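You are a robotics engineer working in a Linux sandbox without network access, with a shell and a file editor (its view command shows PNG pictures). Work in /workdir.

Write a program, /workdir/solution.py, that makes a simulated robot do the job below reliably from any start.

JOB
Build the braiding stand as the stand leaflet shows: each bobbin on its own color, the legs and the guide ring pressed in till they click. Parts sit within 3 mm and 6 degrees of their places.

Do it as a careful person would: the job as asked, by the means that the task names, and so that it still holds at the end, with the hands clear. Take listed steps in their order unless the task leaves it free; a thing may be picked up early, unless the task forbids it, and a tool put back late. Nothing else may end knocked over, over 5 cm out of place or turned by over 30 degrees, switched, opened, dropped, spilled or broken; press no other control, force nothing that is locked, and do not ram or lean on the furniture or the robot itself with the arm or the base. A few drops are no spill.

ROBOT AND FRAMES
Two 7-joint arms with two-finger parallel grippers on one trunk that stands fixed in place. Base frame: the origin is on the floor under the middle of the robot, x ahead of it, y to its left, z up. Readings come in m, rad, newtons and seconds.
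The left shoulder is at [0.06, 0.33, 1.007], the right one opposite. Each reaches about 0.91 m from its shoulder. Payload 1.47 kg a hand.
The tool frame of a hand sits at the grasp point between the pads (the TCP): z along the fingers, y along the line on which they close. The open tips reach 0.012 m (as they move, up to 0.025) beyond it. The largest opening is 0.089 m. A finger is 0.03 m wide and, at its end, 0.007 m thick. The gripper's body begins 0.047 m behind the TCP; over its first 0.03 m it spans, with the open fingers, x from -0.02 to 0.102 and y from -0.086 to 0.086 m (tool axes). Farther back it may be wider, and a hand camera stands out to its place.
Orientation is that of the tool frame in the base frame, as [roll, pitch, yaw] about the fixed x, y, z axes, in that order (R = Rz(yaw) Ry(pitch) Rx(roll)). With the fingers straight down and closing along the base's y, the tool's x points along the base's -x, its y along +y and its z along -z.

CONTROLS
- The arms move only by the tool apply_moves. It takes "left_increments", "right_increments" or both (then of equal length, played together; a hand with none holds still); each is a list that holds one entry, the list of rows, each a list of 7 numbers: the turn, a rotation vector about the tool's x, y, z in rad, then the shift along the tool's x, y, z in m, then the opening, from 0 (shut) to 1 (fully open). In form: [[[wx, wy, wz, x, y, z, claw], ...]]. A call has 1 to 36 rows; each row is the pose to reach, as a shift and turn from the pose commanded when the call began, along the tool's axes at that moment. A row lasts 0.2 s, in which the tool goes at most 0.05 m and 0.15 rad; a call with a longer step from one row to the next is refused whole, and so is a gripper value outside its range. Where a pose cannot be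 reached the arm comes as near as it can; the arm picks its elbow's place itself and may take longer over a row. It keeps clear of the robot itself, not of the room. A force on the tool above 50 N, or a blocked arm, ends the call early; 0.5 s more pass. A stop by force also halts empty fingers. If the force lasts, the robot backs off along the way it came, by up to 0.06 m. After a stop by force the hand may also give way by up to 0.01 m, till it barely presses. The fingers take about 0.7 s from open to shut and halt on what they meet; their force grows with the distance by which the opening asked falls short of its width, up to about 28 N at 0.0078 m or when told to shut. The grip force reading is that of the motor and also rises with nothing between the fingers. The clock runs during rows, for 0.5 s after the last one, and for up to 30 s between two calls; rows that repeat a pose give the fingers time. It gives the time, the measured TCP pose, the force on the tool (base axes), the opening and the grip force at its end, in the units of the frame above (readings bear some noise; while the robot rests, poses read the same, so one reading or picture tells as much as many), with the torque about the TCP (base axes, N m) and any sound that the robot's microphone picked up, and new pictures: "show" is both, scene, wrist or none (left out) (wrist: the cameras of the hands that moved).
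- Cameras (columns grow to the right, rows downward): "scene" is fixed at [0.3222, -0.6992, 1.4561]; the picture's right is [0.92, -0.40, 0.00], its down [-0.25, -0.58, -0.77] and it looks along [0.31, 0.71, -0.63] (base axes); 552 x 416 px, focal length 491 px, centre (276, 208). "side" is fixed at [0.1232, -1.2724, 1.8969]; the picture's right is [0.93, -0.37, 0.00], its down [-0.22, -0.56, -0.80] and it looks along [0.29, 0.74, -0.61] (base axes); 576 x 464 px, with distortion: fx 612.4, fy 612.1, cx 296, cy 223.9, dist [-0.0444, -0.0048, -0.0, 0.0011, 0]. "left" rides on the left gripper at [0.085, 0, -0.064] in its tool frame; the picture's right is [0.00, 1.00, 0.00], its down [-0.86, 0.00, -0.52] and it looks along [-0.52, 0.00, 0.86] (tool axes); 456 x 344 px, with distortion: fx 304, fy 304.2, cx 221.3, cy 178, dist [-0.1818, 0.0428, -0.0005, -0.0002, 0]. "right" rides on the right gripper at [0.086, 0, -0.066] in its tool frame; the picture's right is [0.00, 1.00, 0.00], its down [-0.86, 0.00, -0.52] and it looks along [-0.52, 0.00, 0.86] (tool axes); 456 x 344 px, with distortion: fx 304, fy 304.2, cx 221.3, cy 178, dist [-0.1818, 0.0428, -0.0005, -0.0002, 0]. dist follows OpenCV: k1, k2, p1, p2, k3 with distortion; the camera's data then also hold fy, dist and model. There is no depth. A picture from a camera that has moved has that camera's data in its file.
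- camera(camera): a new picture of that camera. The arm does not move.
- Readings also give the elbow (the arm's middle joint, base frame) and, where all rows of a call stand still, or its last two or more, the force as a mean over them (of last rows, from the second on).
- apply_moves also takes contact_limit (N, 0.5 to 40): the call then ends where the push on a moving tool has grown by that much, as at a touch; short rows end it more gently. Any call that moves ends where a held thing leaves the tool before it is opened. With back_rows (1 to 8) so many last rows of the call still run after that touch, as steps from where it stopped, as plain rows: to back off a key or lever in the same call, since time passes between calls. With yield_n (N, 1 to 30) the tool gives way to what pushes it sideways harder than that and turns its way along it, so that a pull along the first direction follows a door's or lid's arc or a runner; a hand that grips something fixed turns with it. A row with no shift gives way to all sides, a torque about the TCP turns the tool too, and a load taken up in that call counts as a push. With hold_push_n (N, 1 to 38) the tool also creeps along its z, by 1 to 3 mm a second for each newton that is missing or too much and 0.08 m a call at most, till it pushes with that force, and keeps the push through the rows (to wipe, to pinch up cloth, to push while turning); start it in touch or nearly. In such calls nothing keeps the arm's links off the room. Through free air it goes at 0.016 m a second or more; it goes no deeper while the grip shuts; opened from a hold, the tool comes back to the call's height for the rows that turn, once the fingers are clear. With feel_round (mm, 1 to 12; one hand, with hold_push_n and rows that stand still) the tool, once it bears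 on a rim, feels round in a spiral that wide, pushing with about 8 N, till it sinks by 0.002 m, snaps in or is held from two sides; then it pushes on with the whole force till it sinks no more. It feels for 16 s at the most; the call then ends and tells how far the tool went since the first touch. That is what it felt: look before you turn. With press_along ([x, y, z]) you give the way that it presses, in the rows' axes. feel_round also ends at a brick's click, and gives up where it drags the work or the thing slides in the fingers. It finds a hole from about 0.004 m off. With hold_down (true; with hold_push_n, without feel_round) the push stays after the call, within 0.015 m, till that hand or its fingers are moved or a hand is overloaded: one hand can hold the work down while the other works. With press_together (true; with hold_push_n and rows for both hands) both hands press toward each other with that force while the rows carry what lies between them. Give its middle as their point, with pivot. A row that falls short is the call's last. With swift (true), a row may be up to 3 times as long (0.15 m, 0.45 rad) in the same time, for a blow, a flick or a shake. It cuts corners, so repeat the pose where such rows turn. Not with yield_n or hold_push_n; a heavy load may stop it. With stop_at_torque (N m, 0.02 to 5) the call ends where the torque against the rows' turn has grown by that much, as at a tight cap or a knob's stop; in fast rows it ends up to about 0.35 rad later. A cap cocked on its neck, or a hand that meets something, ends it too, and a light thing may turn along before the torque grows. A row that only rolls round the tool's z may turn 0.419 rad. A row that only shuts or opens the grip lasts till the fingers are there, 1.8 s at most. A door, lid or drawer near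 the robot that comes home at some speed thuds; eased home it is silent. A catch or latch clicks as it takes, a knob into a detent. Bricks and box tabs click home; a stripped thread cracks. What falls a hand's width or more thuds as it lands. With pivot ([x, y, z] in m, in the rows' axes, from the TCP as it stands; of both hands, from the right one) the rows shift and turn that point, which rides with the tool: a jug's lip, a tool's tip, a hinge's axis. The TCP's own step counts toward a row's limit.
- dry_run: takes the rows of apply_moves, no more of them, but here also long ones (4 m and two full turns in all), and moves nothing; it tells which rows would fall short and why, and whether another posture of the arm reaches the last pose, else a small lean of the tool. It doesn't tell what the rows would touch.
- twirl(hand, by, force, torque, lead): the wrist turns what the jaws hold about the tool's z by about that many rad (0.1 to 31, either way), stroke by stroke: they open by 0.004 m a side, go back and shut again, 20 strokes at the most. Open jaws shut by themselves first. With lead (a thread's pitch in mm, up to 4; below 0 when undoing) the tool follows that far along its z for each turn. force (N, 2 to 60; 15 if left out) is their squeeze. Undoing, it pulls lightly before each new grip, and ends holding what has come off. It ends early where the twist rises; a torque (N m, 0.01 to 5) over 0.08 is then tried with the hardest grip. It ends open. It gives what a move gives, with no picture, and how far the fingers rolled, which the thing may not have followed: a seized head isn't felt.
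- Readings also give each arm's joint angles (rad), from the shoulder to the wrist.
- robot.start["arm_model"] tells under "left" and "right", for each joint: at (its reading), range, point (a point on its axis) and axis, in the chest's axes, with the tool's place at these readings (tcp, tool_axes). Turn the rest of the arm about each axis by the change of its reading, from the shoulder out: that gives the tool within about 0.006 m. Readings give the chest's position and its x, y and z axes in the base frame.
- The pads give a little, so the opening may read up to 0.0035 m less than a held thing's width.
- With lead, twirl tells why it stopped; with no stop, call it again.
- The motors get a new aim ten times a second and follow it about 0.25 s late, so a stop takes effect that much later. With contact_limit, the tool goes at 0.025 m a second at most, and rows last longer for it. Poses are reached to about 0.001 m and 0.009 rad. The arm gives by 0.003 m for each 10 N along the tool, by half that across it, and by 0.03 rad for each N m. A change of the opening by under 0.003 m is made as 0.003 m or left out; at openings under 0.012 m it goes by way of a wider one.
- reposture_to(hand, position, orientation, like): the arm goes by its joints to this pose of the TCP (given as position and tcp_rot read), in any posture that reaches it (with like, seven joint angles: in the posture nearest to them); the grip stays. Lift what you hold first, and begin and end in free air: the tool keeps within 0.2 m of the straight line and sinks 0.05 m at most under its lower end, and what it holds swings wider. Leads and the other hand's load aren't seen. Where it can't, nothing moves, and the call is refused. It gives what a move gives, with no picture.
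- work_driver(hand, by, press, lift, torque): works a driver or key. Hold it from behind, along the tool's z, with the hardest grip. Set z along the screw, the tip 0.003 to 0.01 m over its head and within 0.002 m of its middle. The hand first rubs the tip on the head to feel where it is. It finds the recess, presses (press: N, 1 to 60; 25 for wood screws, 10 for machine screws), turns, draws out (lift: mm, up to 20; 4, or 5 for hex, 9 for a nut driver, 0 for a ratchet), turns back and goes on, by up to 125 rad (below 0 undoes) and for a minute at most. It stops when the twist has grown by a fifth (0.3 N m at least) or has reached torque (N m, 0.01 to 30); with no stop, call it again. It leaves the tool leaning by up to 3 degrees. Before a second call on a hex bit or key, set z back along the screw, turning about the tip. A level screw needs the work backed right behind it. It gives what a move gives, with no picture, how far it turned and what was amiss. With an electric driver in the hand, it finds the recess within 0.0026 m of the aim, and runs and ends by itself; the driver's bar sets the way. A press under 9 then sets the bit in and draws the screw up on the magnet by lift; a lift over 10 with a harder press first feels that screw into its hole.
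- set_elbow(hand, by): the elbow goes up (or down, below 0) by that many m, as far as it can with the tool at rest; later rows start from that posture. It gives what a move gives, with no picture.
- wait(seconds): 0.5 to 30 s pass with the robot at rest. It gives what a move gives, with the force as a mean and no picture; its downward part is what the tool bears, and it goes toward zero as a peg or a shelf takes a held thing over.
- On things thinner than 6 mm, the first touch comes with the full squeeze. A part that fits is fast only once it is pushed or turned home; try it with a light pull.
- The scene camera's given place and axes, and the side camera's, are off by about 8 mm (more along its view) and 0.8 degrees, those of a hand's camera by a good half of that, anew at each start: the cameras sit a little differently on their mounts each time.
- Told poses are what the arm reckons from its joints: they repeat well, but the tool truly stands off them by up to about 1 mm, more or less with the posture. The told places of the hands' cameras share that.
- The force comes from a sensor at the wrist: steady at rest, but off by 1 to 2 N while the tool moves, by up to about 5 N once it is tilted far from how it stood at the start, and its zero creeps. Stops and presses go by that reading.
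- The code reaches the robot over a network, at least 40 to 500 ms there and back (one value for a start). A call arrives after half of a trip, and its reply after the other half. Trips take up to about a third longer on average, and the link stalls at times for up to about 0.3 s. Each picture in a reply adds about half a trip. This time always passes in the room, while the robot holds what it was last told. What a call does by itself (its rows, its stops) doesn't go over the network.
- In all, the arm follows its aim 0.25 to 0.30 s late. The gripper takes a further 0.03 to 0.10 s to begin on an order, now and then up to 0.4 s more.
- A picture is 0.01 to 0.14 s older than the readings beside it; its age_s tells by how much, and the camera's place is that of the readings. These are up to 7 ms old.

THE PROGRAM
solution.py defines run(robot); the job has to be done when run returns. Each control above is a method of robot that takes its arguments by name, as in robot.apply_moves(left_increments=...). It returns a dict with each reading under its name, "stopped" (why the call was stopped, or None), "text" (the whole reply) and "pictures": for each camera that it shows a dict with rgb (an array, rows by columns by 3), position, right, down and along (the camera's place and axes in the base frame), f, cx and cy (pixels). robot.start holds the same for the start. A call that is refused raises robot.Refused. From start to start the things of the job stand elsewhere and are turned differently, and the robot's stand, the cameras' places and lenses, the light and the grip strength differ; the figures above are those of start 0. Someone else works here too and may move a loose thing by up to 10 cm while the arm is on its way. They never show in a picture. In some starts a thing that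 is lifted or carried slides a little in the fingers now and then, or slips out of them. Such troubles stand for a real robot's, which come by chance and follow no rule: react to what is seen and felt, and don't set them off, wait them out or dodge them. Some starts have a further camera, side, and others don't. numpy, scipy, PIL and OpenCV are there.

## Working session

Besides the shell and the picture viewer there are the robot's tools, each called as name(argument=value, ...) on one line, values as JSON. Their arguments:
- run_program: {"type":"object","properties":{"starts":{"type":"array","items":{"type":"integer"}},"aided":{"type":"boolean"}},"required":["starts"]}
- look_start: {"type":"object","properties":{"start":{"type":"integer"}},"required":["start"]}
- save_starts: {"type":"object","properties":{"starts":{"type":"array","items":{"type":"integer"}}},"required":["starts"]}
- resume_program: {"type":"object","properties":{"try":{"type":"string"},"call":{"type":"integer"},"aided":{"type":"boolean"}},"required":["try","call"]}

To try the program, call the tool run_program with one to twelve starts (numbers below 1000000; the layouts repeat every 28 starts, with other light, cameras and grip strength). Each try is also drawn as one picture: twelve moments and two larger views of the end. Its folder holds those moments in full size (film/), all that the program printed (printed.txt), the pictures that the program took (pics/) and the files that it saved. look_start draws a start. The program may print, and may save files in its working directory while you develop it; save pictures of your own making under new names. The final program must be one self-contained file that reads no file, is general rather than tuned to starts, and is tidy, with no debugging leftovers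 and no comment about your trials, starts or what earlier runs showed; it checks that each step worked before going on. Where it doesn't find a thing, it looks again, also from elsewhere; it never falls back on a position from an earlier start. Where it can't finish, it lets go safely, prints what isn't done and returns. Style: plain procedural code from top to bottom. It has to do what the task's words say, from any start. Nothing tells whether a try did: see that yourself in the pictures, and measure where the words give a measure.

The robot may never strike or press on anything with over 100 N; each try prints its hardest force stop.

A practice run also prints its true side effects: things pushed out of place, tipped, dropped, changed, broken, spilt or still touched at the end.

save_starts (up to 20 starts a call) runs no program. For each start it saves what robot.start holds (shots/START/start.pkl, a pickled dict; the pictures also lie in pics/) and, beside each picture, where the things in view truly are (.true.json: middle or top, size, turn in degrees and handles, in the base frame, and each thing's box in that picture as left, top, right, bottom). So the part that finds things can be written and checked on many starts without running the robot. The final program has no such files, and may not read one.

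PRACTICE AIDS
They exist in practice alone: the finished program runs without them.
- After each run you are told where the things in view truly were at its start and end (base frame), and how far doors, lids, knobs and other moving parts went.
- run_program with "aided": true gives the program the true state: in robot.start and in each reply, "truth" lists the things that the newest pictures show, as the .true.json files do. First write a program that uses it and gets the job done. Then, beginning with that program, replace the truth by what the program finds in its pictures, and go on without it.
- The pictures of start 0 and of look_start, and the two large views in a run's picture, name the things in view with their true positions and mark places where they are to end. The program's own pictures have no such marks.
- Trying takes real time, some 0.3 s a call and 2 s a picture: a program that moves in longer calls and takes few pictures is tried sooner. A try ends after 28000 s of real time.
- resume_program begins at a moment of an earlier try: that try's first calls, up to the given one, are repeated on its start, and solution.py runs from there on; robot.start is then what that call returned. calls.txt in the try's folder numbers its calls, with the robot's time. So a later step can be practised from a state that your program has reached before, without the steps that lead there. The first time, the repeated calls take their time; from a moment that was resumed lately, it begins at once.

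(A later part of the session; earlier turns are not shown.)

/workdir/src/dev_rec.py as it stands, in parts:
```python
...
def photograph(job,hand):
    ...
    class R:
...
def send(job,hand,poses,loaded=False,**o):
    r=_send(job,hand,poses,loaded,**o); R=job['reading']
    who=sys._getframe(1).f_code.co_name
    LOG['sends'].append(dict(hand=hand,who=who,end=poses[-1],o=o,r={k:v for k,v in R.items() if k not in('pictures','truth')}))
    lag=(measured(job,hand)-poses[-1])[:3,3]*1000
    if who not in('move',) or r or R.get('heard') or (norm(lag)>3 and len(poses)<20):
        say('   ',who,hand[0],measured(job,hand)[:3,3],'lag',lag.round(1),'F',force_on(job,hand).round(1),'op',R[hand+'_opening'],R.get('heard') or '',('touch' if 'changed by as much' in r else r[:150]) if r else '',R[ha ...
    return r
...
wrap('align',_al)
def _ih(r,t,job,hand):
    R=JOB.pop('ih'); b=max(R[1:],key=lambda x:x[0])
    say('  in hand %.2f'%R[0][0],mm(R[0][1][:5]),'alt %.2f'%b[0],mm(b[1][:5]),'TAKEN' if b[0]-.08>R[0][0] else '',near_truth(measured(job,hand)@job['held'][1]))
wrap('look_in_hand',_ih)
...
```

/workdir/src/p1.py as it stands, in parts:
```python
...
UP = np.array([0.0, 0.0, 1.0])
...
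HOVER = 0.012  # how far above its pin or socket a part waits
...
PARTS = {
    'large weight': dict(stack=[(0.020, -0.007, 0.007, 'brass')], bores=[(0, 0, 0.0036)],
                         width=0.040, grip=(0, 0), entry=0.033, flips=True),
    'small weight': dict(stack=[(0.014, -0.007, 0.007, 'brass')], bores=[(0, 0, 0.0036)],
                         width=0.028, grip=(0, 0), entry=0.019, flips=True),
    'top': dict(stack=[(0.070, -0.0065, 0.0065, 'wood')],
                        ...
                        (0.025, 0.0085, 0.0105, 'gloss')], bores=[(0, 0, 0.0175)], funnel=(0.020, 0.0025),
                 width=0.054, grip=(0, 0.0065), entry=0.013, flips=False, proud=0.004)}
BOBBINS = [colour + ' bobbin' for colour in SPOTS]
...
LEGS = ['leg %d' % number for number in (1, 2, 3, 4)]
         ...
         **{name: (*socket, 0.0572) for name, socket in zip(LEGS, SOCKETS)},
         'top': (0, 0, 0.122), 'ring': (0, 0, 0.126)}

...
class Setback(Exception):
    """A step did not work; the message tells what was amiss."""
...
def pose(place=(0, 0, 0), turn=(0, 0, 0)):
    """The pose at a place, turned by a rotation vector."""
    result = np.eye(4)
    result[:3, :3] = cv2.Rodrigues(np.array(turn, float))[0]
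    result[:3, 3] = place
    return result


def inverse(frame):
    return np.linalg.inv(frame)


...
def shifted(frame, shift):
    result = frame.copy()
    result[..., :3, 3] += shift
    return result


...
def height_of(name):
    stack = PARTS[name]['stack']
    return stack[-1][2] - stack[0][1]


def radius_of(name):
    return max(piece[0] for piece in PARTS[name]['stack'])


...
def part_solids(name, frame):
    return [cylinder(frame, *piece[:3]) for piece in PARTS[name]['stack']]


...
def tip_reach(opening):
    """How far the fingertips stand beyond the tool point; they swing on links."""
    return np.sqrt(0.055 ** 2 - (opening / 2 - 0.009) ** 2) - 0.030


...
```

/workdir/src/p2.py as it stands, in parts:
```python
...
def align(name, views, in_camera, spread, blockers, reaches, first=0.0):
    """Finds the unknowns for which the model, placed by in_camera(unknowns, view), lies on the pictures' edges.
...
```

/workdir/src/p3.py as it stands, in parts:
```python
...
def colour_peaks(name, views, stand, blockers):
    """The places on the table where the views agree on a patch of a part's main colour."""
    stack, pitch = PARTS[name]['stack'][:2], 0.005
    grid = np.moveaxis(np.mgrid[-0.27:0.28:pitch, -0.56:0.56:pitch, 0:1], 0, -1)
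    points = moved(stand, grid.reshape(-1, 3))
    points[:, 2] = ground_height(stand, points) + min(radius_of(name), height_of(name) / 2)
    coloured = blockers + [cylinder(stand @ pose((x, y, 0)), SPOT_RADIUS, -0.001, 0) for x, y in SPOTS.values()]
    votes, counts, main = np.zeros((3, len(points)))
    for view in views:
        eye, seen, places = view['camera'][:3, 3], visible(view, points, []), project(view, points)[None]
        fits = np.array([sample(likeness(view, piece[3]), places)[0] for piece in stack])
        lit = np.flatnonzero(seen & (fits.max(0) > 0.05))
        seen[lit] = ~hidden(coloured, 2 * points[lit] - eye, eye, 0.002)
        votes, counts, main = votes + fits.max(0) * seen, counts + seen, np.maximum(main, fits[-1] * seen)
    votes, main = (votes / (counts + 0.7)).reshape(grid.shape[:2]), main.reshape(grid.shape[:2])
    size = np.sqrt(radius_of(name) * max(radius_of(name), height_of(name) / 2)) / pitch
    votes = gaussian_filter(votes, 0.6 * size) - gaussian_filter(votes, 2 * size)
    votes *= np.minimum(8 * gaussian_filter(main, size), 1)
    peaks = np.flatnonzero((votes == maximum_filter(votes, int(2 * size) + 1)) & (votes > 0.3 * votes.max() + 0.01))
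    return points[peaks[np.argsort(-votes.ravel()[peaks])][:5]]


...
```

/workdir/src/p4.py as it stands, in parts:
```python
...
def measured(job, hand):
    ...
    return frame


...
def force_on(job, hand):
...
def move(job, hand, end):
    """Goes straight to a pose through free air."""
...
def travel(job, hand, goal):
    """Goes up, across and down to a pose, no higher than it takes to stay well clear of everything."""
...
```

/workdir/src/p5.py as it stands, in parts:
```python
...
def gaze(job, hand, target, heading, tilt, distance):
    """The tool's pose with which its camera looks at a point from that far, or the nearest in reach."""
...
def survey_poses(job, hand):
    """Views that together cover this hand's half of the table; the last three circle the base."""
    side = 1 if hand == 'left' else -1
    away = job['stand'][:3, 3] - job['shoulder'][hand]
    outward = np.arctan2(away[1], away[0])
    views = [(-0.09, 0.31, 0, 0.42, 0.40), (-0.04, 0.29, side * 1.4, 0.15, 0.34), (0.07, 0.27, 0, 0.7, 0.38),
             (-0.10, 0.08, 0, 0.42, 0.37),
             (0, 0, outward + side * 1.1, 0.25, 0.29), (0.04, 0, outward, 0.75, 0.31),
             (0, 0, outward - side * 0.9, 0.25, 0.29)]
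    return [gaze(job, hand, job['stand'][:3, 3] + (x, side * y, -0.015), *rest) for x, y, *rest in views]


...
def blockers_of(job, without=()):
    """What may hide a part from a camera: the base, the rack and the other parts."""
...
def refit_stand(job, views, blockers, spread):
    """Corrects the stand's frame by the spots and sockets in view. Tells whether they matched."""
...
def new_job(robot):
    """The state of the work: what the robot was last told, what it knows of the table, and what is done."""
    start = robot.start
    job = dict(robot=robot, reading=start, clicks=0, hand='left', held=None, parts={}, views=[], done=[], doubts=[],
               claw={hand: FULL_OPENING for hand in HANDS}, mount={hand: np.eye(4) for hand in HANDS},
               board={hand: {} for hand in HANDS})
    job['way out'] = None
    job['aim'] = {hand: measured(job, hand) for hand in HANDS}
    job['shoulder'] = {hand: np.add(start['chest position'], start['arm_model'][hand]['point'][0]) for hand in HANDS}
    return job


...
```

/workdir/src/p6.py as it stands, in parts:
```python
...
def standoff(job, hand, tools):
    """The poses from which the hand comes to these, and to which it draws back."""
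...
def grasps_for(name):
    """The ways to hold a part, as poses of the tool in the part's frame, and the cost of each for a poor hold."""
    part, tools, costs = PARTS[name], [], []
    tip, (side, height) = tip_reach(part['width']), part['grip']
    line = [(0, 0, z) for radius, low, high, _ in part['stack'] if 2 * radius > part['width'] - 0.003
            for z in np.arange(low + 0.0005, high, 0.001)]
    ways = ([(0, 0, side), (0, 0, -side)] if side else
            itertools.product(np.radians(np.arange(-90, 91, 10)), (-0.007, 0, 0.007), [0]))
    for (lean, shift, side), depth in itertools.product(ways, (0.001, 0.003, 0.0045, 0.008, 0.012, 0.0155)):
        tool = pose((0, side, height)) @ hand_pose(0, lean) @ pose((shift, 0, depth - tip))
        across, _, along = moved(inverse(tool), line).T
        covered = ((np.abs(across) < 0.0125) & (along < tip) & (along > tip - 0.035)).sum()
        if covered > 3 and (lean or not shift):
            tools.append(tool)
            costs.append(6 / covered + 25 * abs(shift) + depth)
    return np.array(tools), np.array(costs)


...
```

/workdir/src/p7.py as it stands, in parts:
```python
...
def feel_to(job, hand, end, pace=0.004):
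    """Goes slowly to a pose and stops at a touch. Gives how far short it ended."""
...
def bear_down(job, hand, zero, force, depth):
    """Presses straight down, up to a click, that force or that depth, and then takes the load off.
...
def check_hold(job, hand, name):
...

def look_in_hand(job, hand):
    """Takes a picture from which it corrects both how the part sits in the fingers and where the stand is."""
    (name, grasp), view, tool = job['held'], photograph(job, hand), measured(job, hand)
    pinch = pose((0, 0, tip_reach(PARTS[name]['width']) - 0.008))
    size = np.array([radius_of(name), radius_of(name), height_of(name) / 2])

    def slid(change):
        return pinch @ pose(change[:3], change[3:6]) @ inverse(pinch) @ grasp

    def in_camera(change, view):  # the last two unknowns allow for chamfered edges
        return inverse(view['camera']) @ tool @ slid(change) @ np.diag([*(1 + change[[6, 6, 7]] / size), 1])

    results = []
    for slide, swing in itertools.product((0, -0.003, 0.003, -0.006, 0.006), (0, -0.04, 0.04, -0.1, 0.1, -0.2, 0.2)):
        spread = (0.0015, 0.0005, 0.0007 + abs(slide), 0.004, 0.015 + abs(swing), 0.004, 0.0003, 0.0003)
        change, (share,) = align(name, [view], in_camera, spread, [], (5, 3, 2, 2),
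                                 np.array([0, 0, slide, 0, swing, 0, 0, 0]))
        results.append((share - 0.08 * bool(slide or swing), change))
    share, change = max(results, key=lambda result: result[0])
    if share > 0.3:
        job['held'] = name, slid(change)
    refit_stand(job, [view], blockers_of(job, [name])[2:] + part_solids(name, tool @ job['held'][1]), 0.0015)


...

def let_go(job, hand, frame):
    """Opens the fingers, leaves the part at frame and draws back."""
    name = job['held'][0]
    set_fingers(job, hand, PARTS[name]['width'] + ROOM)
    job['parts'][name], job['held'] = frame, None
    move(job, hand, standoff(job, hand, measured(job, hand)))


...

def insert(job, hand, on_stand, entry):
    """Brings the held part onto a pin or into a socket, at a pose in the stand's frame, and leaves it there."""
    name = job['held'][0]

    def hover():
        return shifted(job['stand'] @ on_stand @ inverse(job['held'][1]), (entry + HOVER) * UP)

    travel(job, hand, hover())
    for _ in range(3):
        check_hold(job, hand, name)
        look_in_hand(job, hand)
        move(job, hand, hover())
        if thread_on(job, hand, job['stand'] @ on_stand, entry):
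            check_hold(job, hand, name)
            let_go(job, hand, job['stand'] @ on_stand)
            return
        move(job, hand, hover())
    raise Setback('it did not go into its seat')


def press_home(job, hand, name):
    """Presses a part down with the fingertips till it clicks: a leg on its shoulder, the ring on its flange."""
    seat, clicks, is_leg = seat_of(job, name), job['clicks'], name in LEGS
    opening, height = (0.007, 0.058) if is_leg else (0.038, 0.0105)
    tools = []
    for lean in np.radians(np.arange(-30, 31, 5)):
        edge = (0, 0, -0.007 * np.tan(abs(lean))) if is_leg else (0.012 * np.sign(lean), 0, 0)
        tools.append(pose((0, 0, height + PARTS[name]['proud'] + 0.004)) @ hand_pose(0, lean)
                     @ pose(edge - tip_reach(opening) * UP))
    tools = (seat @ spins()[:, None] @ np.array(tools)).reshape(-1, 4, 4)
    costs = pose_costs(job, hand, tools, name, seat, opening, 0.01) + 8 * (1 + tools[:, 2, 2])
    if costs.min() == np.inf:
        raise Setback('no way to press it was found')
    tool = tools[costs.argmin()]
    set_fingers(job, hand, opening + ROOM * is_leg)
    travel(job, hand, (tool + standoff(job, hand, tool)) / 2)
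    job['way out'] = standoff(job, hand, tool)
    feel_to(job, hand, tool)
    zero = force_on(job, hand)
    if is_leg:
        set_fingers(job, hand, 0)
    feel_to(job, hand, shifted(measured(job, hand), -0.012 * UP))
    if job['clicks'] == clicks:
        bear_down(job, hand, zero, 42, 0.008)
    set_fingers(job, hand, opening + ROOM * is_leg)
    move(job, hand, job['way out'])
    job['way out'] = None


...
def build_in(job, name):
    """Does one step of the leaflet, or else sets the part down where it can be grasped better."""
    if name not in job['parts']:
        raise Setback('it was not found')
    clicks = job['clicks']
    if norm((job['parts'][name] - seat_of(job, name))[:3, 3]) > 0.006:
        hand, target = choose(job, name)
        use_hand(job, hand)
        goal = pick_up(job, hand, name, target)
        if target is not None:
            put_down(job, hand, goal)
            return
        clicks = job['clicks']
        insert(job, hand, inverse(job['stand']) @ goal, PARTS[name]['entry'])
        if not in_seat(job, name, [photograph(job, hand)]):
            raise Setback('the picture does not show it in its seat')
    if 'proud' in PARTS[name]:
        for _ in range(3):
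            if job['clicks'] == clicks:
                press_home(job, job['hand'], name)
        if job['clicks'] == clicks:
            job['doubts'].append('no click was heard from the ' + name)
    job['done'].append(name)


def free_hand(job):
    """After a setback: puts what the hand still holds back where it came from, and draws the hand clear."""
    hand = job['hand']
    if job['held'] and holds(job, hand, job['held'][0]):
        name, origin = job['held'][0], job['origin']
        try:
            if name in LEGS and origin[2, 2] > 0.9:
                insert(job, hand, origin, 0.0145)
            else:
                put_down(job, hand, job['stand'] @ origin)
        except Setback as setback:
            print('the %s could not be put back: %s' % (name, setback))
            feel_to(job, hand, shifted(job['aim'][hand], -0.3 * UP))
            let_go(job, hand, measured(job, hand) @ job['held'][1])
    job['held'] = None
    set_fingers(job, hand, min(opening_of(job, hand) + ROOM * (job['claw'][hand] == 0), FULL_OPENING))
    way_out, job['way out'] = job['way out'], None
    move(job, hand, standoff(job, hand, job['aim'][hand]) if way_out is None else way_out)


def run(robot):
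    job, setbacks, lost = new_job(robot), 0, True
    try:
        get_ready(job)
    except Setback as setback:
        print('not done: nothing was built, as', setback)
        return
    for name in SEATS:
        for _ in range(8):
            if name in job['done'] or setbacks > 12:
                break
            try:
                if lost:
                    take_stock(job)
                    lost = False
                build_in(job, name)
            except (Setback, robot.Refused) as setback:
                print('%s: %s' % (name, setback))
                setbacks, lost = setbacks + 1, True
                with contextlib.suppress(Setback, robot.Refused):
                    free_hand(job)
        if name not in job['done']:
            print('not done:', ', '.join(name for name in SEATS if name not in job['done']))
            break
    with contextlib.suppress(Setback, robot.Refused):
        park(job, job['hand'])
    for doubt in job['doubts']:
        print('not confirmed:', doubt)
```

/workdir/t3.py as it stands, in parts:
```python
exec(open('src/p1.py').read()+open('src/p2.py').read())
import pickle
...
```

View /workdir/v/a.png

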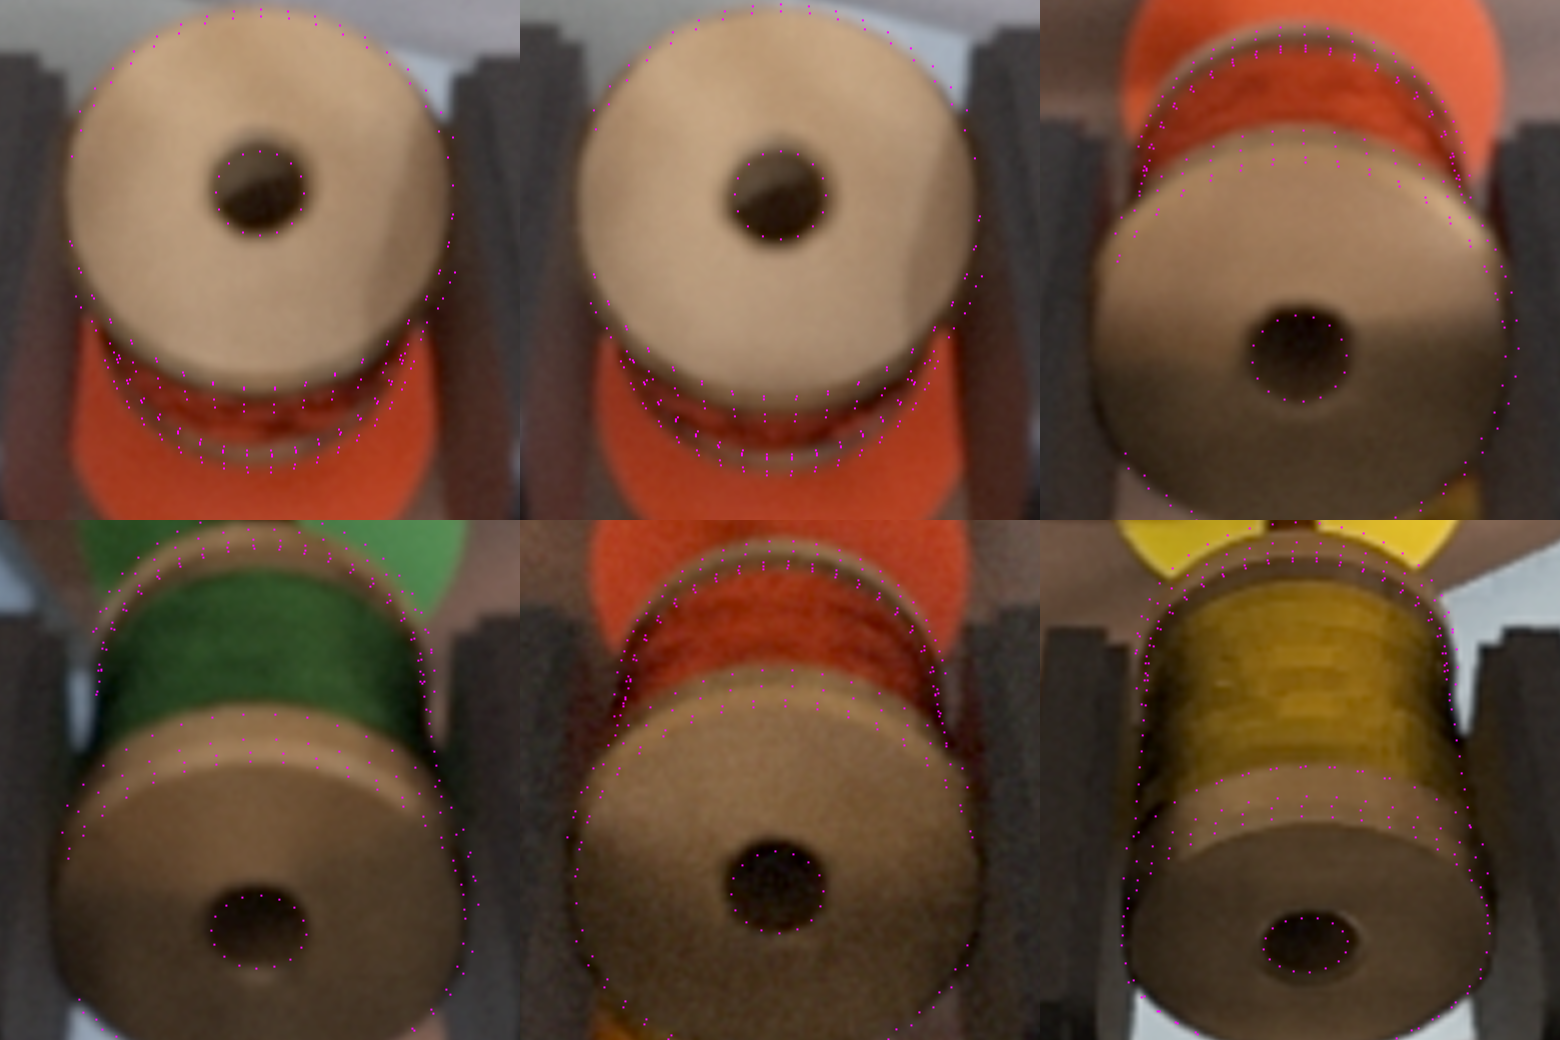

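```bash
cd /workdir; python - <<'E'
import re
def sub(f,a,b,n=1):
    s=open(f).read(); assert s.count(a)>=1,(f,a); assert n==0 or s.count(a)==n,(f,a,s.count(a)); open(f,'w').write(s.replace(a,b))
sub('src/p1.py',"flips=False, proud=0.004)}","flips=False, proud=0.001)}")
sub('src/p1.py',"'ring': (0, 0, 0.126)}","'ring': (0, 0, 0.128)}")
sub('src/p6.py',"(along < tip) & (along > tip - 0.035)","(along < tip - 0.002) & (along > tip - 0.035)")
sub('src/p3.py',"np.mgrid[-0.27:0.28:pitch, -0.56:0.56:pitch, 0:1]","np.mgrid[-0.27:0.33:pitch, -0.66:0.66:pitch, 0:1]")
s=open('src/p7.py').read()
a=s.index("def look_in_hand"); b=s.index("def let_go")
s=s[:a]+'''def look_in_hand(job, hand, grasp, doubt):
    """Takes a picture from which it corrects both how the part sits in the fingers and where the stand is.

    A part that has slid or swung far from the given grasp must match better by doubt to be believed.
    """
    name, view, tool = job['held'][0], photograph(job, hand), measured(job, hand)
    pinch = pose((0, 0, tip_reach(PARTS[name]['width']) - 0.008))
    size = np.array([radius_of(name), radius_of(name), height_of(name) / 2])

    def slid(change):
        return pinch @ pose(change[:3], change[3:6]) @ inverse(pinch) @ grasp

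    def in_camera(change, view):  # the last two unknowns allow for chamfered edges
        return inverse(view['camera']) @ tool @ slid(change) @ np.diag([*(1 + change[[6, 6, 7]] / size), 1])

    results = []
    for slide, swing in itertools.product((0, -0.003, 0.003, -0.006, 0.006), (0, -0.04, 0.04, -0.1, 0.1, -0.2, 0.2)):
        spread = (0.0015, 0.0005, 0.0007 + abs(slide), 0.004, 0.015 + abs(swing), 0.004, 0.0003, 0.0003)
        change, (share,) = align(name, [view], in_camera, spread, [], (5, 3, 2, 2),
                                 np.array([0, 0, slide, 0, swing, 0, 0, 0]))
        results.append((share - doubt * bool(slide or swing), change))
    share, change = max(results, key=lambda result: result[0])
    job['held'] = name, slid(change) if share > 0.25 else grasp
    refit_stand(job, [view], blockers_of(job, [name])[2:] + part_solids(name, tool @ job['held'][1]), 0.0015)


def thread_on(job, hand, goal, entry):
    """Lowers the held part onto its pin or into its socket, which begins at entry above the goal.

    Where it meets the rim, it lifts and tries again a little to the side, in a widening spiral.
    Tells whether it went down.
    """
    name, grasp = job['held']
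    tool, rim, zero = goal @ inverse(grasp), entry, force_on(job, hand)

    def gap():
        return (measured(job, hand) - tool)[2, 3]

    for count in range(14):
        aside = 0.00075 * np.sqrt(count) * np.array([np.cos(2.4 * count), np.sin(2.4 * count), 0])
        move(job, hand, shifted(tool, aside + (rim + 0.0035) * UP))
        feel_to(job, hand, shifted(tool, aside - 0.004 * UP), 0.0025)
        if gap() < rim - 0.0035 and (gap() > 0.002 or name in LEGS):
            bear_down(job, hand, zero, 15 if name in LEGS else 6, gap() + 0.004)
        if gap() < entry / 2:
            return True
        rim = max(gap(), entry - 0.002)
    return False


'''+s[b:]
a=s.index("def insert"); b=s.index("def press_home")
s=s[:a]+'''def insert(job, hand, on_stand, entry):
    """Brings the held part onto a pin or into a socket, at a pose in the stand's frame, and leaves it there."""
    name, grasp = job['held']

    def hover():
        return shifted(job['stand'] @ on_stand @ inverse(job['held'][1]), (entry + HOVER) * UP)

    travel(job, hand, hover())
    for doubt in (0.12, 1, 0):
        check_hold(job, hand, name)
        look_in_hand(job, hand, grasp, doubt)
        move(job, hand, hover())
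        if thread_on(job, hand, job['stand'] @ on_stand, entry):
            let_go(job, hand, job['stand'] @ on_stand)
            return
        move(job, hand, hover())
    raise Setback('it did not go into its seat')


'''+s[b:]
s=s.replace('''    way_out, job['way out'] = job['way out'], None
    move(job, hand, standoff(job, hand, job['aim'][hand]) if way_out is None else way_out)
''','''    way_out, job['way out'] = job['way out'], None
    if way_out is not None:
        move(job, hand, way_out)
''')
s=s.replace("for _ in range(8):\n            if name in job['done'] or setbacks > 12:","for _ in range(10):\n            if name in job['done'] or setbacks > 20 or job['searches'] > 2:")
s=s.replace('''    if name not in job['parts']:
        raise Setback('it was not found')
''','''    job['searches'] = 0 if name in job['parts'] else job['searches'] + 1
    if name not in job['parts']:
        raise Setback('it was not found')
''')
open('src/p7.py','w').write(s)
sub('src/p5.py','''    """Views that together cover this hand's half of the table; the last three circle the base."""''','''    """Views that together cover this hand's half of the table; the last three circle the base.

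    Once a part has been searched for in vain, further ones take in the table's outskirts.
    """''')
sub('src/p5.py','''    return [gaze(job, hand, job['stand'][:3, 3] + (x, side * y, -0.015), *rest) for x, y, *rest in views]''','''    if job['searches']:
        tilt = 0.2 * job['searches']
        views = [(-0.12, 0.52, side * 1.4, tilt + 0.2, 0.36), (0.08, 0.52, side * 0.7, tilt + 0.4, 0.38),
                 (0.17, 0.3, side * 0.3, tilt + 0.5, 0.36), (0.17, 0.1, 0, tilt + 0.5, 0.38),
                 (-0.14, 0.15, -side * 1.2, tilt - 0.2, 0.3)] + views
    return [gaze(job, hand, job['stand'][:3, 3] + (x, side * y, -0.015), *rest) for x, y, *rest in views]''')
sub('src/p5.py',"job = dict(robot=robot, reading=start, clicks=0, hand='left', held=None, parts={}, views=[], done=[], doubts=[],\n               claw","job = dict(robot=robot, reading=start, clicks=0, searches=0, hand='left', held=None, parts={}, views=[], done=[],\n               doubts=[], claw")
sub('src/dev_rec.py',"def _ih(r,t,job,hand):","def _ih(r,t,job,hand,grasp,doubt):")
sub('src/dev_rec.py',"b[0]-.08>R[0][0]","b[0]-doubt>R[0][0]")
sub('src/dev_rec.py',"if who not in('move',) or r","if who not in('move','set_fingers') or (who=='set_fingers' and job['claw'][hand]==0) or r")
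E
./mk.sh src/dev_rec.py; python -c "import solution"; python tr.py | cut -c1-220 | head -60
```

```text
1436 solution.py
 0 B(0.65,0.015)  G(96,-353,10) L(-94,-88,15) S(-151,-306,15) W(-157,210,26) W(0,308,26) W(155,149,26) W(181,256,18)
 1 B(0.60,0.015)  G(-39,-383,10) L(129,-140,15) S(-128,-264,15) W(-181,157,22,t19) W(-139,212,26) W(115,352,15,t90) W(156,260,26)
 2 B(0.65,-0.085)  G(-163,-275,18) L(-145,-114,15) S(-29,-378,7) W(-154,11,26) W(-15,320,26) W(57,358,15,t90) W(80,264,26)
 3 B(0.70,0.065)  G(-174,-343,14,t12) L(-124,-101,15) S(-48,-273,15) W(-137,316,26) W(-65,239,26) W(-7,360,15,t90) W(23,229,26)
 4 B(0.55,-0.085)  G(-153,-335,15,t16) L(-172,-93,13,t20) S(47,-322,15) W(-164,-11,26) W(-157,130,26) W(-3,226,26) W(109,343,21,t18)
 5 B(0.60,0.065)  G(-73,-212,18) L(-149,-127,15) S(-174,-280,12,t24) W(-131,49,26) W(-103,119,26) W(98,129,26) W(116,314,26)
 6 B(0.55,0.065)  G(-77,-301,18) L(-157,51,15) S(-170,-273,13,t35) W(-148,254,26) W(39,241,26) W(153,239,26) W(198,313,15,t90)
 7 B(0.65,0.015)  G(-177,-237,16,t16) L(-84,-142,15) S(-93,-250,15) W(-182,48,18) W(-108,251,26) W(-4,344,21,t15) W(153,181,26)
 8 B(0.65,-0.085)  G(-170,-271,17,t23) L(-181,-46,11,t14) S(-50,-258,15) W(-140,359,15,t90) W(18,238,26) W(110,298,26) W(116,218,26)
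 9 B(0.65,-0.035)  G(-127,-201,18) L(-179,0,12,t15) S(-49,-339,7) W(-71,214,26) W(-40,343,21,t17) W(22,320,26) W(42,129,26)
10 B(0.65,-0.035)  G(-95,-222,18) L(-157,2,15) S(-171,-224,12,t30) W(-181,198,21,t19) W(-68,225,26) W(-5,314,26) W(206,243,15,t90)
11 B(0.65,0.065)  G(-109,-340,15,t14) L(-155,18,15) S(-28,-267,15) W(-201,183,15,t91) W(-159,152,26) W(2,251,26) W(162,206,26)
12 B(0.65,-0.085)  G(-157,-353,10) L(-175,-173,12,t17) S(-20,-308,15) W(-90,121,26) W(-11,127,26) W(30,278,26) W(108,272,26)
13 B(0.60,0.065)  G(-160,-232,18) L(-145,-24,15) S(-139,-374,7) W(-149,97,26) W(-91,125,26) W(26,249,26) W(75,308,26)
14 B(0.60,-0.085)  G(-54,-268,18) L(-176,133,12,t17) S(123,-293,15) W(-62,223,26) W(-2,343,21,t17) W(11,127,26) W(199,304,15,t90)
15 B(0.65,0.065)  G(-91,-205,18) L(-161,-122,15) S(-172,-205,12,t28) W(-183,245,21,t16) W(-84,274,26) W(58,316,26) W(150,142,26)
16 B(0.60,-0.035)  G(-86,-353,10) L(-145,153,15) S(-35,-241,15) W(-18,211,26) W(-12,270,26) W(143,228,26) W(199,159,15,t90)
17 B(0.65,0.015)  G(-172,-299,17,t20) L(-128,-29,15) S(-88,-206,15) W(-148,244,26) W(-127,47,26) W(68,225,26) W(103,341,21,t19)
18 B(0.65,0.015)  G(-105,-386,10) L(-146,-16,15) S(-148,-305,15) W(-152,79,26) W(-150,300,26) W(29,343,21,t16) W(61,233,26)
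19 B(0.65,0.065)  G(-56,-252,18) L(-66,-169,15) S(-81,-368,7) W(42,262,26) W(80,323,26) W(118,218,26) W(159,148,26)
20 B(0.65,-0.085)  G(26,-395,10) L(-155,-22,15) S(-146,-400,7) W(-134,67,26) W(-29,319,26) W(87,324,26) W(148,271,26)
21 B(0.65,0.015)  G(-59,-384,10) L(-50,-142,15) S(12,-317,15) W(-159,78,26) W(-129,355,15,t90) W(49,316,26) W(134,356,15,t90)
22 B(0.60,0.065)  G(-146,-215,18) L(-115,-128,15) S(7,-395,7) W(-126,242,26) W(-78,340,18) W(-17,367,15,t90) W(188,132,21,t62)
23 B(0.60,0.065)  G(-116,-364,10) L(-169,-74,14,t23) S(18,-333,12,t26) W(-145,316,26) W(-138,71,26) W(21,296,26) W(108,211,26)
24 B(0.60,0.015)  G(-125,-352,10) L(-120,-109,15) S(-9,-292,15) W(-159,239,26) W(-130,52,26) W(-113,340,18) W(144,131,26)
25 B(0.65,0.065)  G(-81,-231,18) L(-181,164,11,t14) S(-1,-340,7) W(-105,321,26) W(-91,225,26) W(13,313,26) W(120,296,26)
26 B(0.60,0.015)  G(-177,-260,15,t15) L(-21,-161,15) S(-84,-340,7) W(-150,358,15,t90) W(-149,181,26) W(-40,322,26) W(148,165,26)
27 B(0.60,0.015)  G(-164,-203,18) L(-132,-27,15) S(-86,-321,15) W(-144,162,26) W(-124,107,26) W(78,273,26) W(124,218,26)
```

```bash
cd /workdir; sed -n '/^def new_job/,/^def get_ready/p' solution.py
```

```text
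def new_job(robot):
    """The state of the work: what the robot was last told, what it knows of the table, and what is done."""
    start = robot.start
    job = dict(robot=robot, reading=start, clicks=0, searches=0, hand='left', held=None, parts={}, views=[], done=[],
               doubts=[], claw={hand: FULL_OPENING for hand in HANDS}, mount={hand: np.eye(4) for hand in HANDS},
               board={hand: {} for hand in HANDS})
    job['way out'] = None
    job['aim'] = {hand: measured(job, hand) for hand in HANDS}
    job['shoulder'] = {hand: np.add(start['chest position'], start['arm_model'][hand]['point'][0]) for hand in HANDS}
    return job


def get_ready(job):
def new_job(robot):
    JOB['job']=_new_job(robot); return JOB['job']
_photograph=photograph
def photograph(job,hand):
    robot=job['robot']; got={}
    class R:
        def camera(self,**k):
            got['r']=robot.camera(**k); return got['r']
    job['robot']=R()
    try: v=_photograph(job,hand)
    finally: job['robot']=robot
    pic=dict(got['r']['pictures'][hand])
    LOG['views'].append(dict(tag=sys._getframe(1).f_code.co_name,hand=hand,pic=pic,tool=measured(job,hand),opening=opening_of(job,hand),truth=got['r'].get('truth'),
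        q=job['reading'][hand+'_joint angles'],time=job['reading']['time'],parts=dict(job['parts']),stand=job.get('stand'),held=job['held'],mount=job['mount'][hand],done=list(job['done']),board=dict(job['board'][hand])))
    JOB['truth']=got['r'].get('truth')
    return v
_send=send
def send(job,hand,poses,loaded=False,**o):
    r=_send(job,hand,poses,loaded,**o); R=job['reading']
    who=sys._getframe(1).f_code.co_name
    LOG['sends'].append(dict(hand=hand,who=who,end=poses[-1],o=o,r={k:v for k,v in R.items() if k not in('pictures','truth')}))
    lag=(measured(job,hand)-poses[-1])[:3,3]*1000
    if who not in('move','set_fingers') or (who=='set_fingers' and job['claw'][hand]==0) or r or R.get('heard') or (norm(lag)>3 and len(poses)<20):
        say('   ',who,hand[0],measured(job,hand)[:3,3],'lag',lag.round(1),'F',force_on(job,hand).round(1),'op',R[hand+'_opening'],R.get('heard') or '',('touch' if 'changed by as much' in r else r[:150]) if r else '',R[hand+'_joint angles'] if who=='move' else '')
    return r
def mm(v): return (np.array(v)*1000).round(1)
def near_truth(frame):
    T=JOB.get('truth')
    if not T: return ''
    t=min(T,key=lambda t:norm(frame[:3,3]-t['centre'])); return 'truth %s err %s tilt %s'%(t['name'],mm(frame[:3,3]-t['centre']),t['tilt'])
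def wrap(name,after):
    f=globals()[name]
    def g(*a,**k):
        t=time.process_time(); r=f(*a,**k); after(r,time.process_time()-t,*a); return r
    globals()[name]=g
def deg(f): return round(float(np.degrees(np.arccos(np.clip(f[2,2],-1,1)))),1)
wrap('choose',lambda r,t,job,name:say('CHOOSE',name,r[0],'seat' if r[1] is None else ('relay',r[1][:3,3],deg(r[1])),'%.1fs'%t))
def _plan(r,t,job,hand,name,target):
    if r[1] is None: say('  plan',hand,'none'); return
    g=inverse(r[2])@r[1]; pl=r[3]@inverse(g)
    say('  plan',hand,'%.2f'%r[0],'pick tilt %.0f turn %.1f'%(180-deg(r[2]),heading_of(job,hand,r[2])[0]),'place tilt %.0f turn %.1f'%(180-deg(pl),heading_of(job,hand,pl)[0]),'grasp',mm(g[:3,3]),'%.1fs'%t)
wrap('plan',_plan)
wrap('look_again',lambda r,t,job,hand,name:say('  look',r,job['parts'][name][:3,3],deg(job['parts'][name]),near_truth(job['parts'][name]),'%.1fs'%t))
def _judge(r,t,name,frame,*a):
    who=sys._getframe(2).f_code.co_name
    if who in('in_seat','look_again','take_stock'): say('  judge',who,name,'%.2f'%r[0],mm((r[1]-frame)[:3,3]))
wrap('judge',_judge)
def _sn(r,t,name,place,*a):
    if sys._getframe(2).f_code.co_name=='look_again': say('  search %.2f'%r[0],'' if r[1] is None else (mm(r[1][:3,3]-place),deg(r[1])))
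wrap('search_near',_sn)
def _al(r,t,name,*a):
    who=sys._getframe(2).f_code.co_name
    if who=='look_in_hand': JOB.setdefault('ih',[]).append((r[1][0],r[0]))
    elif name=='base': say('  align',who,name,mm(r[0]),np.round(r[1],2))
wrap('align',_al)
def _ih(r,t,job,hand,grasp,doubt):
    R=JOB.pop('ih'); b=max(R[1:],key=lambda x:x[0])
    say('  in hand %.2f'%R[0][0],mm(R[0][1][:5]),'alt %.2f'%b[0],mm(b[1][:5]),'TAKEN' if b[0]-doubt>R[0][0] else '',near_truth(measured(job,hand)@job['held'][1]))
wrap('look_in_hand',_ih)
wrap('thread_on',lambda r,t,job,hand,goal,entry:say('  lowered',r,mm((measured(job,hand)@job['held'][1]-goal)[:3,3])))
wrap('take_stock',lambda r,t,job:say('STOCK %.0fs'%t,job['stands']['left'][:3,3],job['stands']['right'][:3,3],{n:(f[:3,3].round(3).tolist(),deg(f)) for n,f in job['parts'].items() if n not in job['done']}))
_init=Setback.__init__
def _sb(self,*a): _init(self,*a); say('SETBACK',*a)
Setback.__init__=_sb
_run=run
def run(robot):
    try: _run(robot)
    finally:
        LOG['truth']=robot.start.get('truth'); pickle.dump(LOG,open('data.pkl','wb')); open('log.txt','w').write('\n'.join(LOG['events'])+'\n')
```

run_program(starts=[1,4,6,10,15,22], aided=true)

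```text
start 1: the program ran to its end; ended at 950 s after 593 calls; force stops 0; side effects: none; picture: runs/017_start1/film.png
truly, at the start (base frame, m): large counterweight middle [0.729, -0.125, 0.755], turned -94.0 degrees; small counterweight middle [0.472, -0.249, 0.755], turned -152.0 degrees; wound bobbin middle [0.461, 0.227, 0.766], turned 135.0 degrees; wound bobbin middle [0.419, 0.172, 0.762], turned 19.0 degrees; wound bobbin middle [0.715, 0.367, 0.755], turned -177.0 degrees; wound bobbin middle [0.756, 0.275, 0.766], turned 157.0 degrees; round stand top middle [0.66, -0.21, 0.77], turned -90.0 degrees; stand leg middle [0.51, 0.185, 0.823], turned -90.0 degrees; stand leg middle [0.57, 0.185, 0.823], turned -90.0 degrees; stand leg middle [0.63, 0.185, 0.823], turned -90.0 degrees; stand leg middle [0.69, 0.185, 0.823], turned -90.0 degrees; guide ring middle [0.561, -0.368, 0.75], turned 127.0 degrees; stand parts board middle [0.6, 0.015, 0.753], turned -90.0 degrees; stand base middle [0.64, 0.015, 0.776], turned -90.0 degrees
truly, at the end (base frame, m): large counterweight middle [0.64, 0.015, 0.778], turned -116.0 degrees; small counterweight middle [0.64, 0.016, 0.792], turned -142.0 degrees; wound bobbin middle [0.641, -0.051, 0.789], turned 175.0 degrees; wound bobbin middle [0.706, 0.015, 0.789], turned -90.0 degrees; wound bobbin middle [0.574, 0.014, 0.789], turned 141.0 degrees; wound bobbin middle [0.641, 0.08, 0.789], turned 145.0 degrees; round stand top middle [0.64, 0.015, 0.893], turned 0.0 degrees; stand leg middle [0.676, -0.021, 0.828], turned -100.0 degrees; stand leg middle [0.676, 0.051, 0.828], turned -108.0 degrees; stand leg middle [0.604, -0.021, 0.828], turned -110.0 degrees; stand leg middle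 [0.604, 0.051, 0.828], turned -101.0 degrees; guide ring middle [0.64, 0.015, 0.899], turned 103.0 degrees
blue bobbin: the right arm fell short of a pose
top: it did not go into its seat

start 4: the program ran to its end; ended at 748 s after 364 calls; force stops 0; side effects: none; picture: runs/017_start4/film.png
truly, at the start (base frame, m): large counterweight middle [0.378, -0.178, 0.753], turned -79.0 degrees; small counterweight middle [0.597, -0.407, 0.755], turned -177.0 degrees; wound bobbin middle [0.386, -0.096, 0.766], turned -42.0 degrees; wound bobbin middle [0.547, 0.141, 0.766], turned -73.0 degrees; wound bobbin middle [0.659, 0.258, 0.761], turned 12.0 degrees; wound bobbin middle [0.393, 0.045, 0.766], turned 5.0 degrees; round stand top middle [0.61, -0.31, 0.77], turned -90.0 degrees; stand leg middle [0.46, 0.085, 0.823], turned -90.0 degrees; stand leg middle [0.52, 0.085, 0.823], turned -90.0 degrees; stand leg middle [0.58, 0.085, 0.823], turned -90.0 degrees; stand leg middle [0.64, 0.085, 0.823], turned -90.0 degrees; guide ring middle [0.397, -0.42, 0.755], turned -23.0 degrees; stand base middle [0.59, -0.085, 0.776], turned -90.0 degrees; stand parts board middle [0.55, -0.085, 0.753], turned -90.0 degrees
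truly, at the end (base frame, m): large counterweight middle [0.59, -0.084, 0.778], turned -119.0 degrees; small counterweight middle [0.59, -0.085, 0.792], turned 132.0 degrees; wound bobbin middle [0.591, -0.151, 0.789], turned -52.0 degrees; wound bobbin middle [0.655, -0.085, 0.789], turned 112.0 degrees; wound bobbin middle [0.525, -0.085, 0.789], turned 79.0 degrees; wound bobbin middle [0.591, -0.019, 0.789], turned -35.0 degrees; round stand top middle [0.591, -0.085, 0.893], turned -90.0 degrees; stand leg middle [0.626, -0.121, 0.828], turned -95.0 degrees; stand leg middle [0.626, -0.049, 0.828], turned -90.0 degrees; stand leg middle [0.554, -0.121, 0.828], turned -105.0 degrees; stand leg middle [0.554, -0.049, 0.828], turned -111.0 degrees; guide ring middle [0.591, -0.085, 0.899], turned 16.0 degrees

start 6: the program ran to its end; ended at 696 s after 399 calls; force stops 0; side effects: none; picture: runs/017_start6/film.png
truly, at the start (base frame, m): large counterweight middle [0.393, 0.116, 0.755], turned 3.0 degrees; small counterweight middle [0.38, -0.208, 0.753], turned 130.0 degrees; wound bobbin middle [0.589, 0.306, 0.766], turned -70.0 degrees; wound bobbin middle [0.402, 0.319, 0.766], turned 146.0 degrees; wound bobbin middle [0.703, 0.304, 0.766], turned -20.0 degrees; wound bobbin middle [0.748, 0.378, 0.755], turned -90.0 degrees; round stand top middle [0.61, -0.16, 0.77], turned -90.0 degrees; stand leg middle [0.46, 0.235, 0.823], turned -90.0 degrees; stand leg middle [0.52, 0.235, 0.823], turned -90.0 degrees; stand leg middle [0.58, 0.235, 0.823], turned -90.0 degrees; stand leg middle [0.64, 0.235, 0.823], turned -90.0 degrees; guide ring middle [0.473, -0.236, 0.758], turned 169.0 degrees; stand parts board middle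 [0.55, 0.065, 0.753], turned -90.0 degrees; stand base middle [0.59, 0.065, 0.776], turned -90.0 degrees
truly, at the end (base frame, m): large counterweight middle [0.591, 0.065, 0.778], turned -47.0 degrees; small counterweight middle [0.59, 0.064, 0.792], turned 111.0 degrees; wound bobbin middle [0.59, -0.002, 0.789], turned 153.0 degrees; wound bobbin middle [0.657, 0.064, 0.789], turned 125.0 degrees; wound bobbin middle [0.525, 0.064, 0.789], turned 20.0 degrees; wound bobbin middle [0.591, 0.13, 0.789], turned 111.0 degrees; round stand top middle [0.591, 0.065, 0.893], turned -90.0 degrees; stand leg middle [0.626, 0.029, 0.828], turned -86.0 degrees; stand leg middle [0.626, 0.101, 0.828], turned -96.0 degrees; stand leg middle [0.554, 0.029, 0.828], turned -109.0 degrees; stand leg middle [0.554, 0.101, 0.828], turned -95.0 degrees; guide ring middle [0.591, 0.065, 0.899], turned -164.0 degrees

start 10: the program ran to its end; ended at 1144 s after 748 calls; force stops 0; side effects: none; picture: runs/017_start10/film.png
truly, at the start (base frame, m): large counterweight middle [0.493, -0.033, 0.755], turned 30.0 degrees; small counterweight middle [0.479, -0.259, 0.752], turned 81.0 degrees; wound bobbin middle [0.469, 0.163, 0.761], turned -167.0 degrees; wound bobbin middle [0.645, 0.279, 0.766], turned 19.0 degrees; wound bobbin middle [0.582, 0.19, 0.766], turned -21.0 degrees; wound bobbin middle [0.856, 0.208, 0.755], turned 95.0 degrees; round stand top middle [0.71, -0.26, 0.77], turned -90.0 degrees; stand leg middle [0.56, 0.135, 0.823], turned -90.0 degrees; stand leg middle [0.62, 0.135, 0.823], turned -90.0 degrees; stand leg middle [0.68, 0.135, 0.823], turned -90.0 degrees; stand leg middle [0.74, 0.135, 0.823], turned -90.0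 degrees; guide ring middle [0.555, -0.257, 0.758], turned -90.0 degrees; stand parts board middle [0.65, -0.035, 0.753], turned -90.0 degrees
truly, at the end (base frame, m): large counterweight middle [0.69, -0.035, 0.778], turned -6.0 degrees; small counterweight middle [0.69, -0.035, 0.792], turned 48.0 degrees; wound bobbin middle [0.689, -0.101, 0.789], turned 156.0 degrees; wound bobbin middle [0.756, -0.036, 0.789], turned 66.0 degrees; wound bobbin middle [0.623, -0.034, 0.789], turned 159.0 degrees; wound bobbin middle [0.69, 0.031, 0.789], turned 17.0 degrees; round stand top middle [0.689, -0.035, 0.893], turned 0.0 degrees; stand leg middle [0.725, -0.072, 0.828], turned -105.0 degrees; stand leg middle [0.726, 0.0, 0.828], turned -95.0 degrees; stand leg middle [0.653, -0.071, 0.828], turned -114.0 degrees; stand leg middle [0.654, 0.001, 0.828], turned -105.0 degrees; guide ring middle [0.689, -0.035, 0.899], turned -131.0 degrees
red bobbin: it is no longer where it was seen
red bobbin: stopped in row 2 (left hand): the arm was blocked (forearm on something outside); the commanded pose is now the measured one
blue bobbin: the picture does not show it in its seat
top: it did not go into its seat

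start 15: the program ran to its end; ended at 703 s after 386 calls; force stops 0; side effects: none; picture: runs/017_start15/film.png
truly, at the start (base frame, m): large counterweight middle [0.489, -0.057, 0.755], turned 179.0 degrees; small counterweight middle [0.478, -0.14, 0.752], turned 18.0 degrees; wound bobbin middle [0.8, 0.207, 0.766], turned -171.0 degrees; wound bobbin middle [0.566, 0.339, 0.766], turned 93.0 degrees; wound bobbin middle [0.708, 0.381, 0.766], turned 95.0 degrees; wound bobbin middle [0.467, 0.31, 0.761], turned 168.0 degrees; round stand top middle [0.71, -0.16, 0.77], turned -90.0 degrees; stand leg middle [0.56, 0.235, 0.823], turned -90.0 degrees; stand leg middle [0.62, 0.235, 0.823], turned -90.0 degrees; stand leg middle [0.68, 0.235, 0.823], turned -90.0 degrees; stand leg middle [0.74, 0.235, 0.823], turned -90.0 degrees; guide ring middle [0.559, -0.14, 0.758], turned 19.0 degrees; stand parts board middle [0.65, 0.065, 0.753], turned -90.0 degrees; stand base middle [0.69, 0.065, 0.776], turned -90.0 degrees
truly, at the end (base frame, m): large counterweight middle [0.691, 0.064, 0.778], turned -172.0 degrees; small counterweight middle [0.69, 0.065, 0.792], turned 82.0 degrees; wound bobbin middle [0.69, -0.001, 0.789], turned 164.0 degrees; wound bobbin middle [0.757, 0.065, 0.789], turned 143.0 degrees; wound bobbin middle [0.625, 0.064, 0.789], turned 99.0 degrees; wound bobbin middle [0.69, 0.13, 0.789], turned 75.0 degrees; round stand top middle [0.71, -0.16, 0.77], turned -90.0 degrees; stand leg middle [0.56, 0.235, 0.823], turned -90.0 degrees; stand leg middle [0.62, 0.235, 0.823], turned -90.0 degrees; stand leg middle [0.68, 0.235, 0.823], turned -90.0 degrees; stand leg middle [0.74, 0.235, 0.823],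 turned -90.0 degrees; guide ring middle [0.559, -0.14, 0.758], turned 19.0 degrees
red bobbin: the fingers touched something on their way to it
leg 1: it was not found
leg 1: it was not found
leg 1: it was not found
not done: leg 1, leg 2, leg 3, leg 4, top, ring

start 22: the program ran to its end; ended at 780 s after 368 calls; force stops 0; side effects: none; picture: runs/017_start22/film.png
truly, at the start (base frame, m): large counterweight middle [0.485, -0.063, 0.755], turned 96.0 degrees; small counterweight middle [0.607, -0.33, 0.747], turned -37.0 degrees; wound bobbin middle [0.583, 0.432, 0.755], turned 3.0 degrees; wound bobbin middle [0.474, 0.307, 0.766], turned -106.0 degrees; wound bobbin middle [0.788, 0.197, 0.761], turned -101.0 degrees; wound bobbin middle [0.522, 0.405, 0.758], turned 10.0 degrees; round stand top middle [0.66, -0.16, 0.77], turned -90.0 degrees; stand leg middle [0.51, 0.235, 0.823], turned -90.0 degrees; stand leg middle [0.57, 0.235, 0.823], turned -90.0 degrees; stand leg middle [0.63, 0.235, 0.823], turned -90.0 degrees; stand leg middle [0.69, 0.235, 0.823], turned -90.0 degrees; guide ring middle [0.454, -0.15, 0.758], turned 171.0 degrees; stand parts board middle [0.6, 0.065, 0.753], turned -90.0 degrees; stand base middle [0.64, 0.065, 0.776], turned -90.0 degrees
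truly, at the end (base frame, m): large counterweight middle [0.641, 0.065, 0.778], turned 95.0 degrees; small counterweight middle [0.64, 0.066, 0.792], turned 18.0 degrees; wound bobbin middle [0.64, -0.002, 0.789], turned -38.0 degrees; wound bobbin middle [0.706, 0.064, 0.789], turned 173.0 degrees; wound bobbin middle [0.574, 0.065, 0.789], turned -156.0 degrees; wound bobbin middle [0.639, 0.131, 0.789], turned -31.0 degrees; round stand top middle [0.66, -0.16, 0.77], turned -90.0 degrees; stand leg middle [0.51, 0.235, 0.823], turned -90.0 degrees; stand leg middle [0.57, 0.235, 0.823], turned -90.0 degrees; stand leg middle [0.63, 0.235, 0.823], turned -90.0 degrees; stand leg middle [0.69, 0.235, 0.823], turned -90.0 degrees; guide ring middle [0.454, -0.15, 0.758], turned 171.0 degrees
leg 1: it was not found
leg 1: it was not found
leg 1: it was not found
not done: leg 1, leg 2, leg 3, leg 4, top, ring
```

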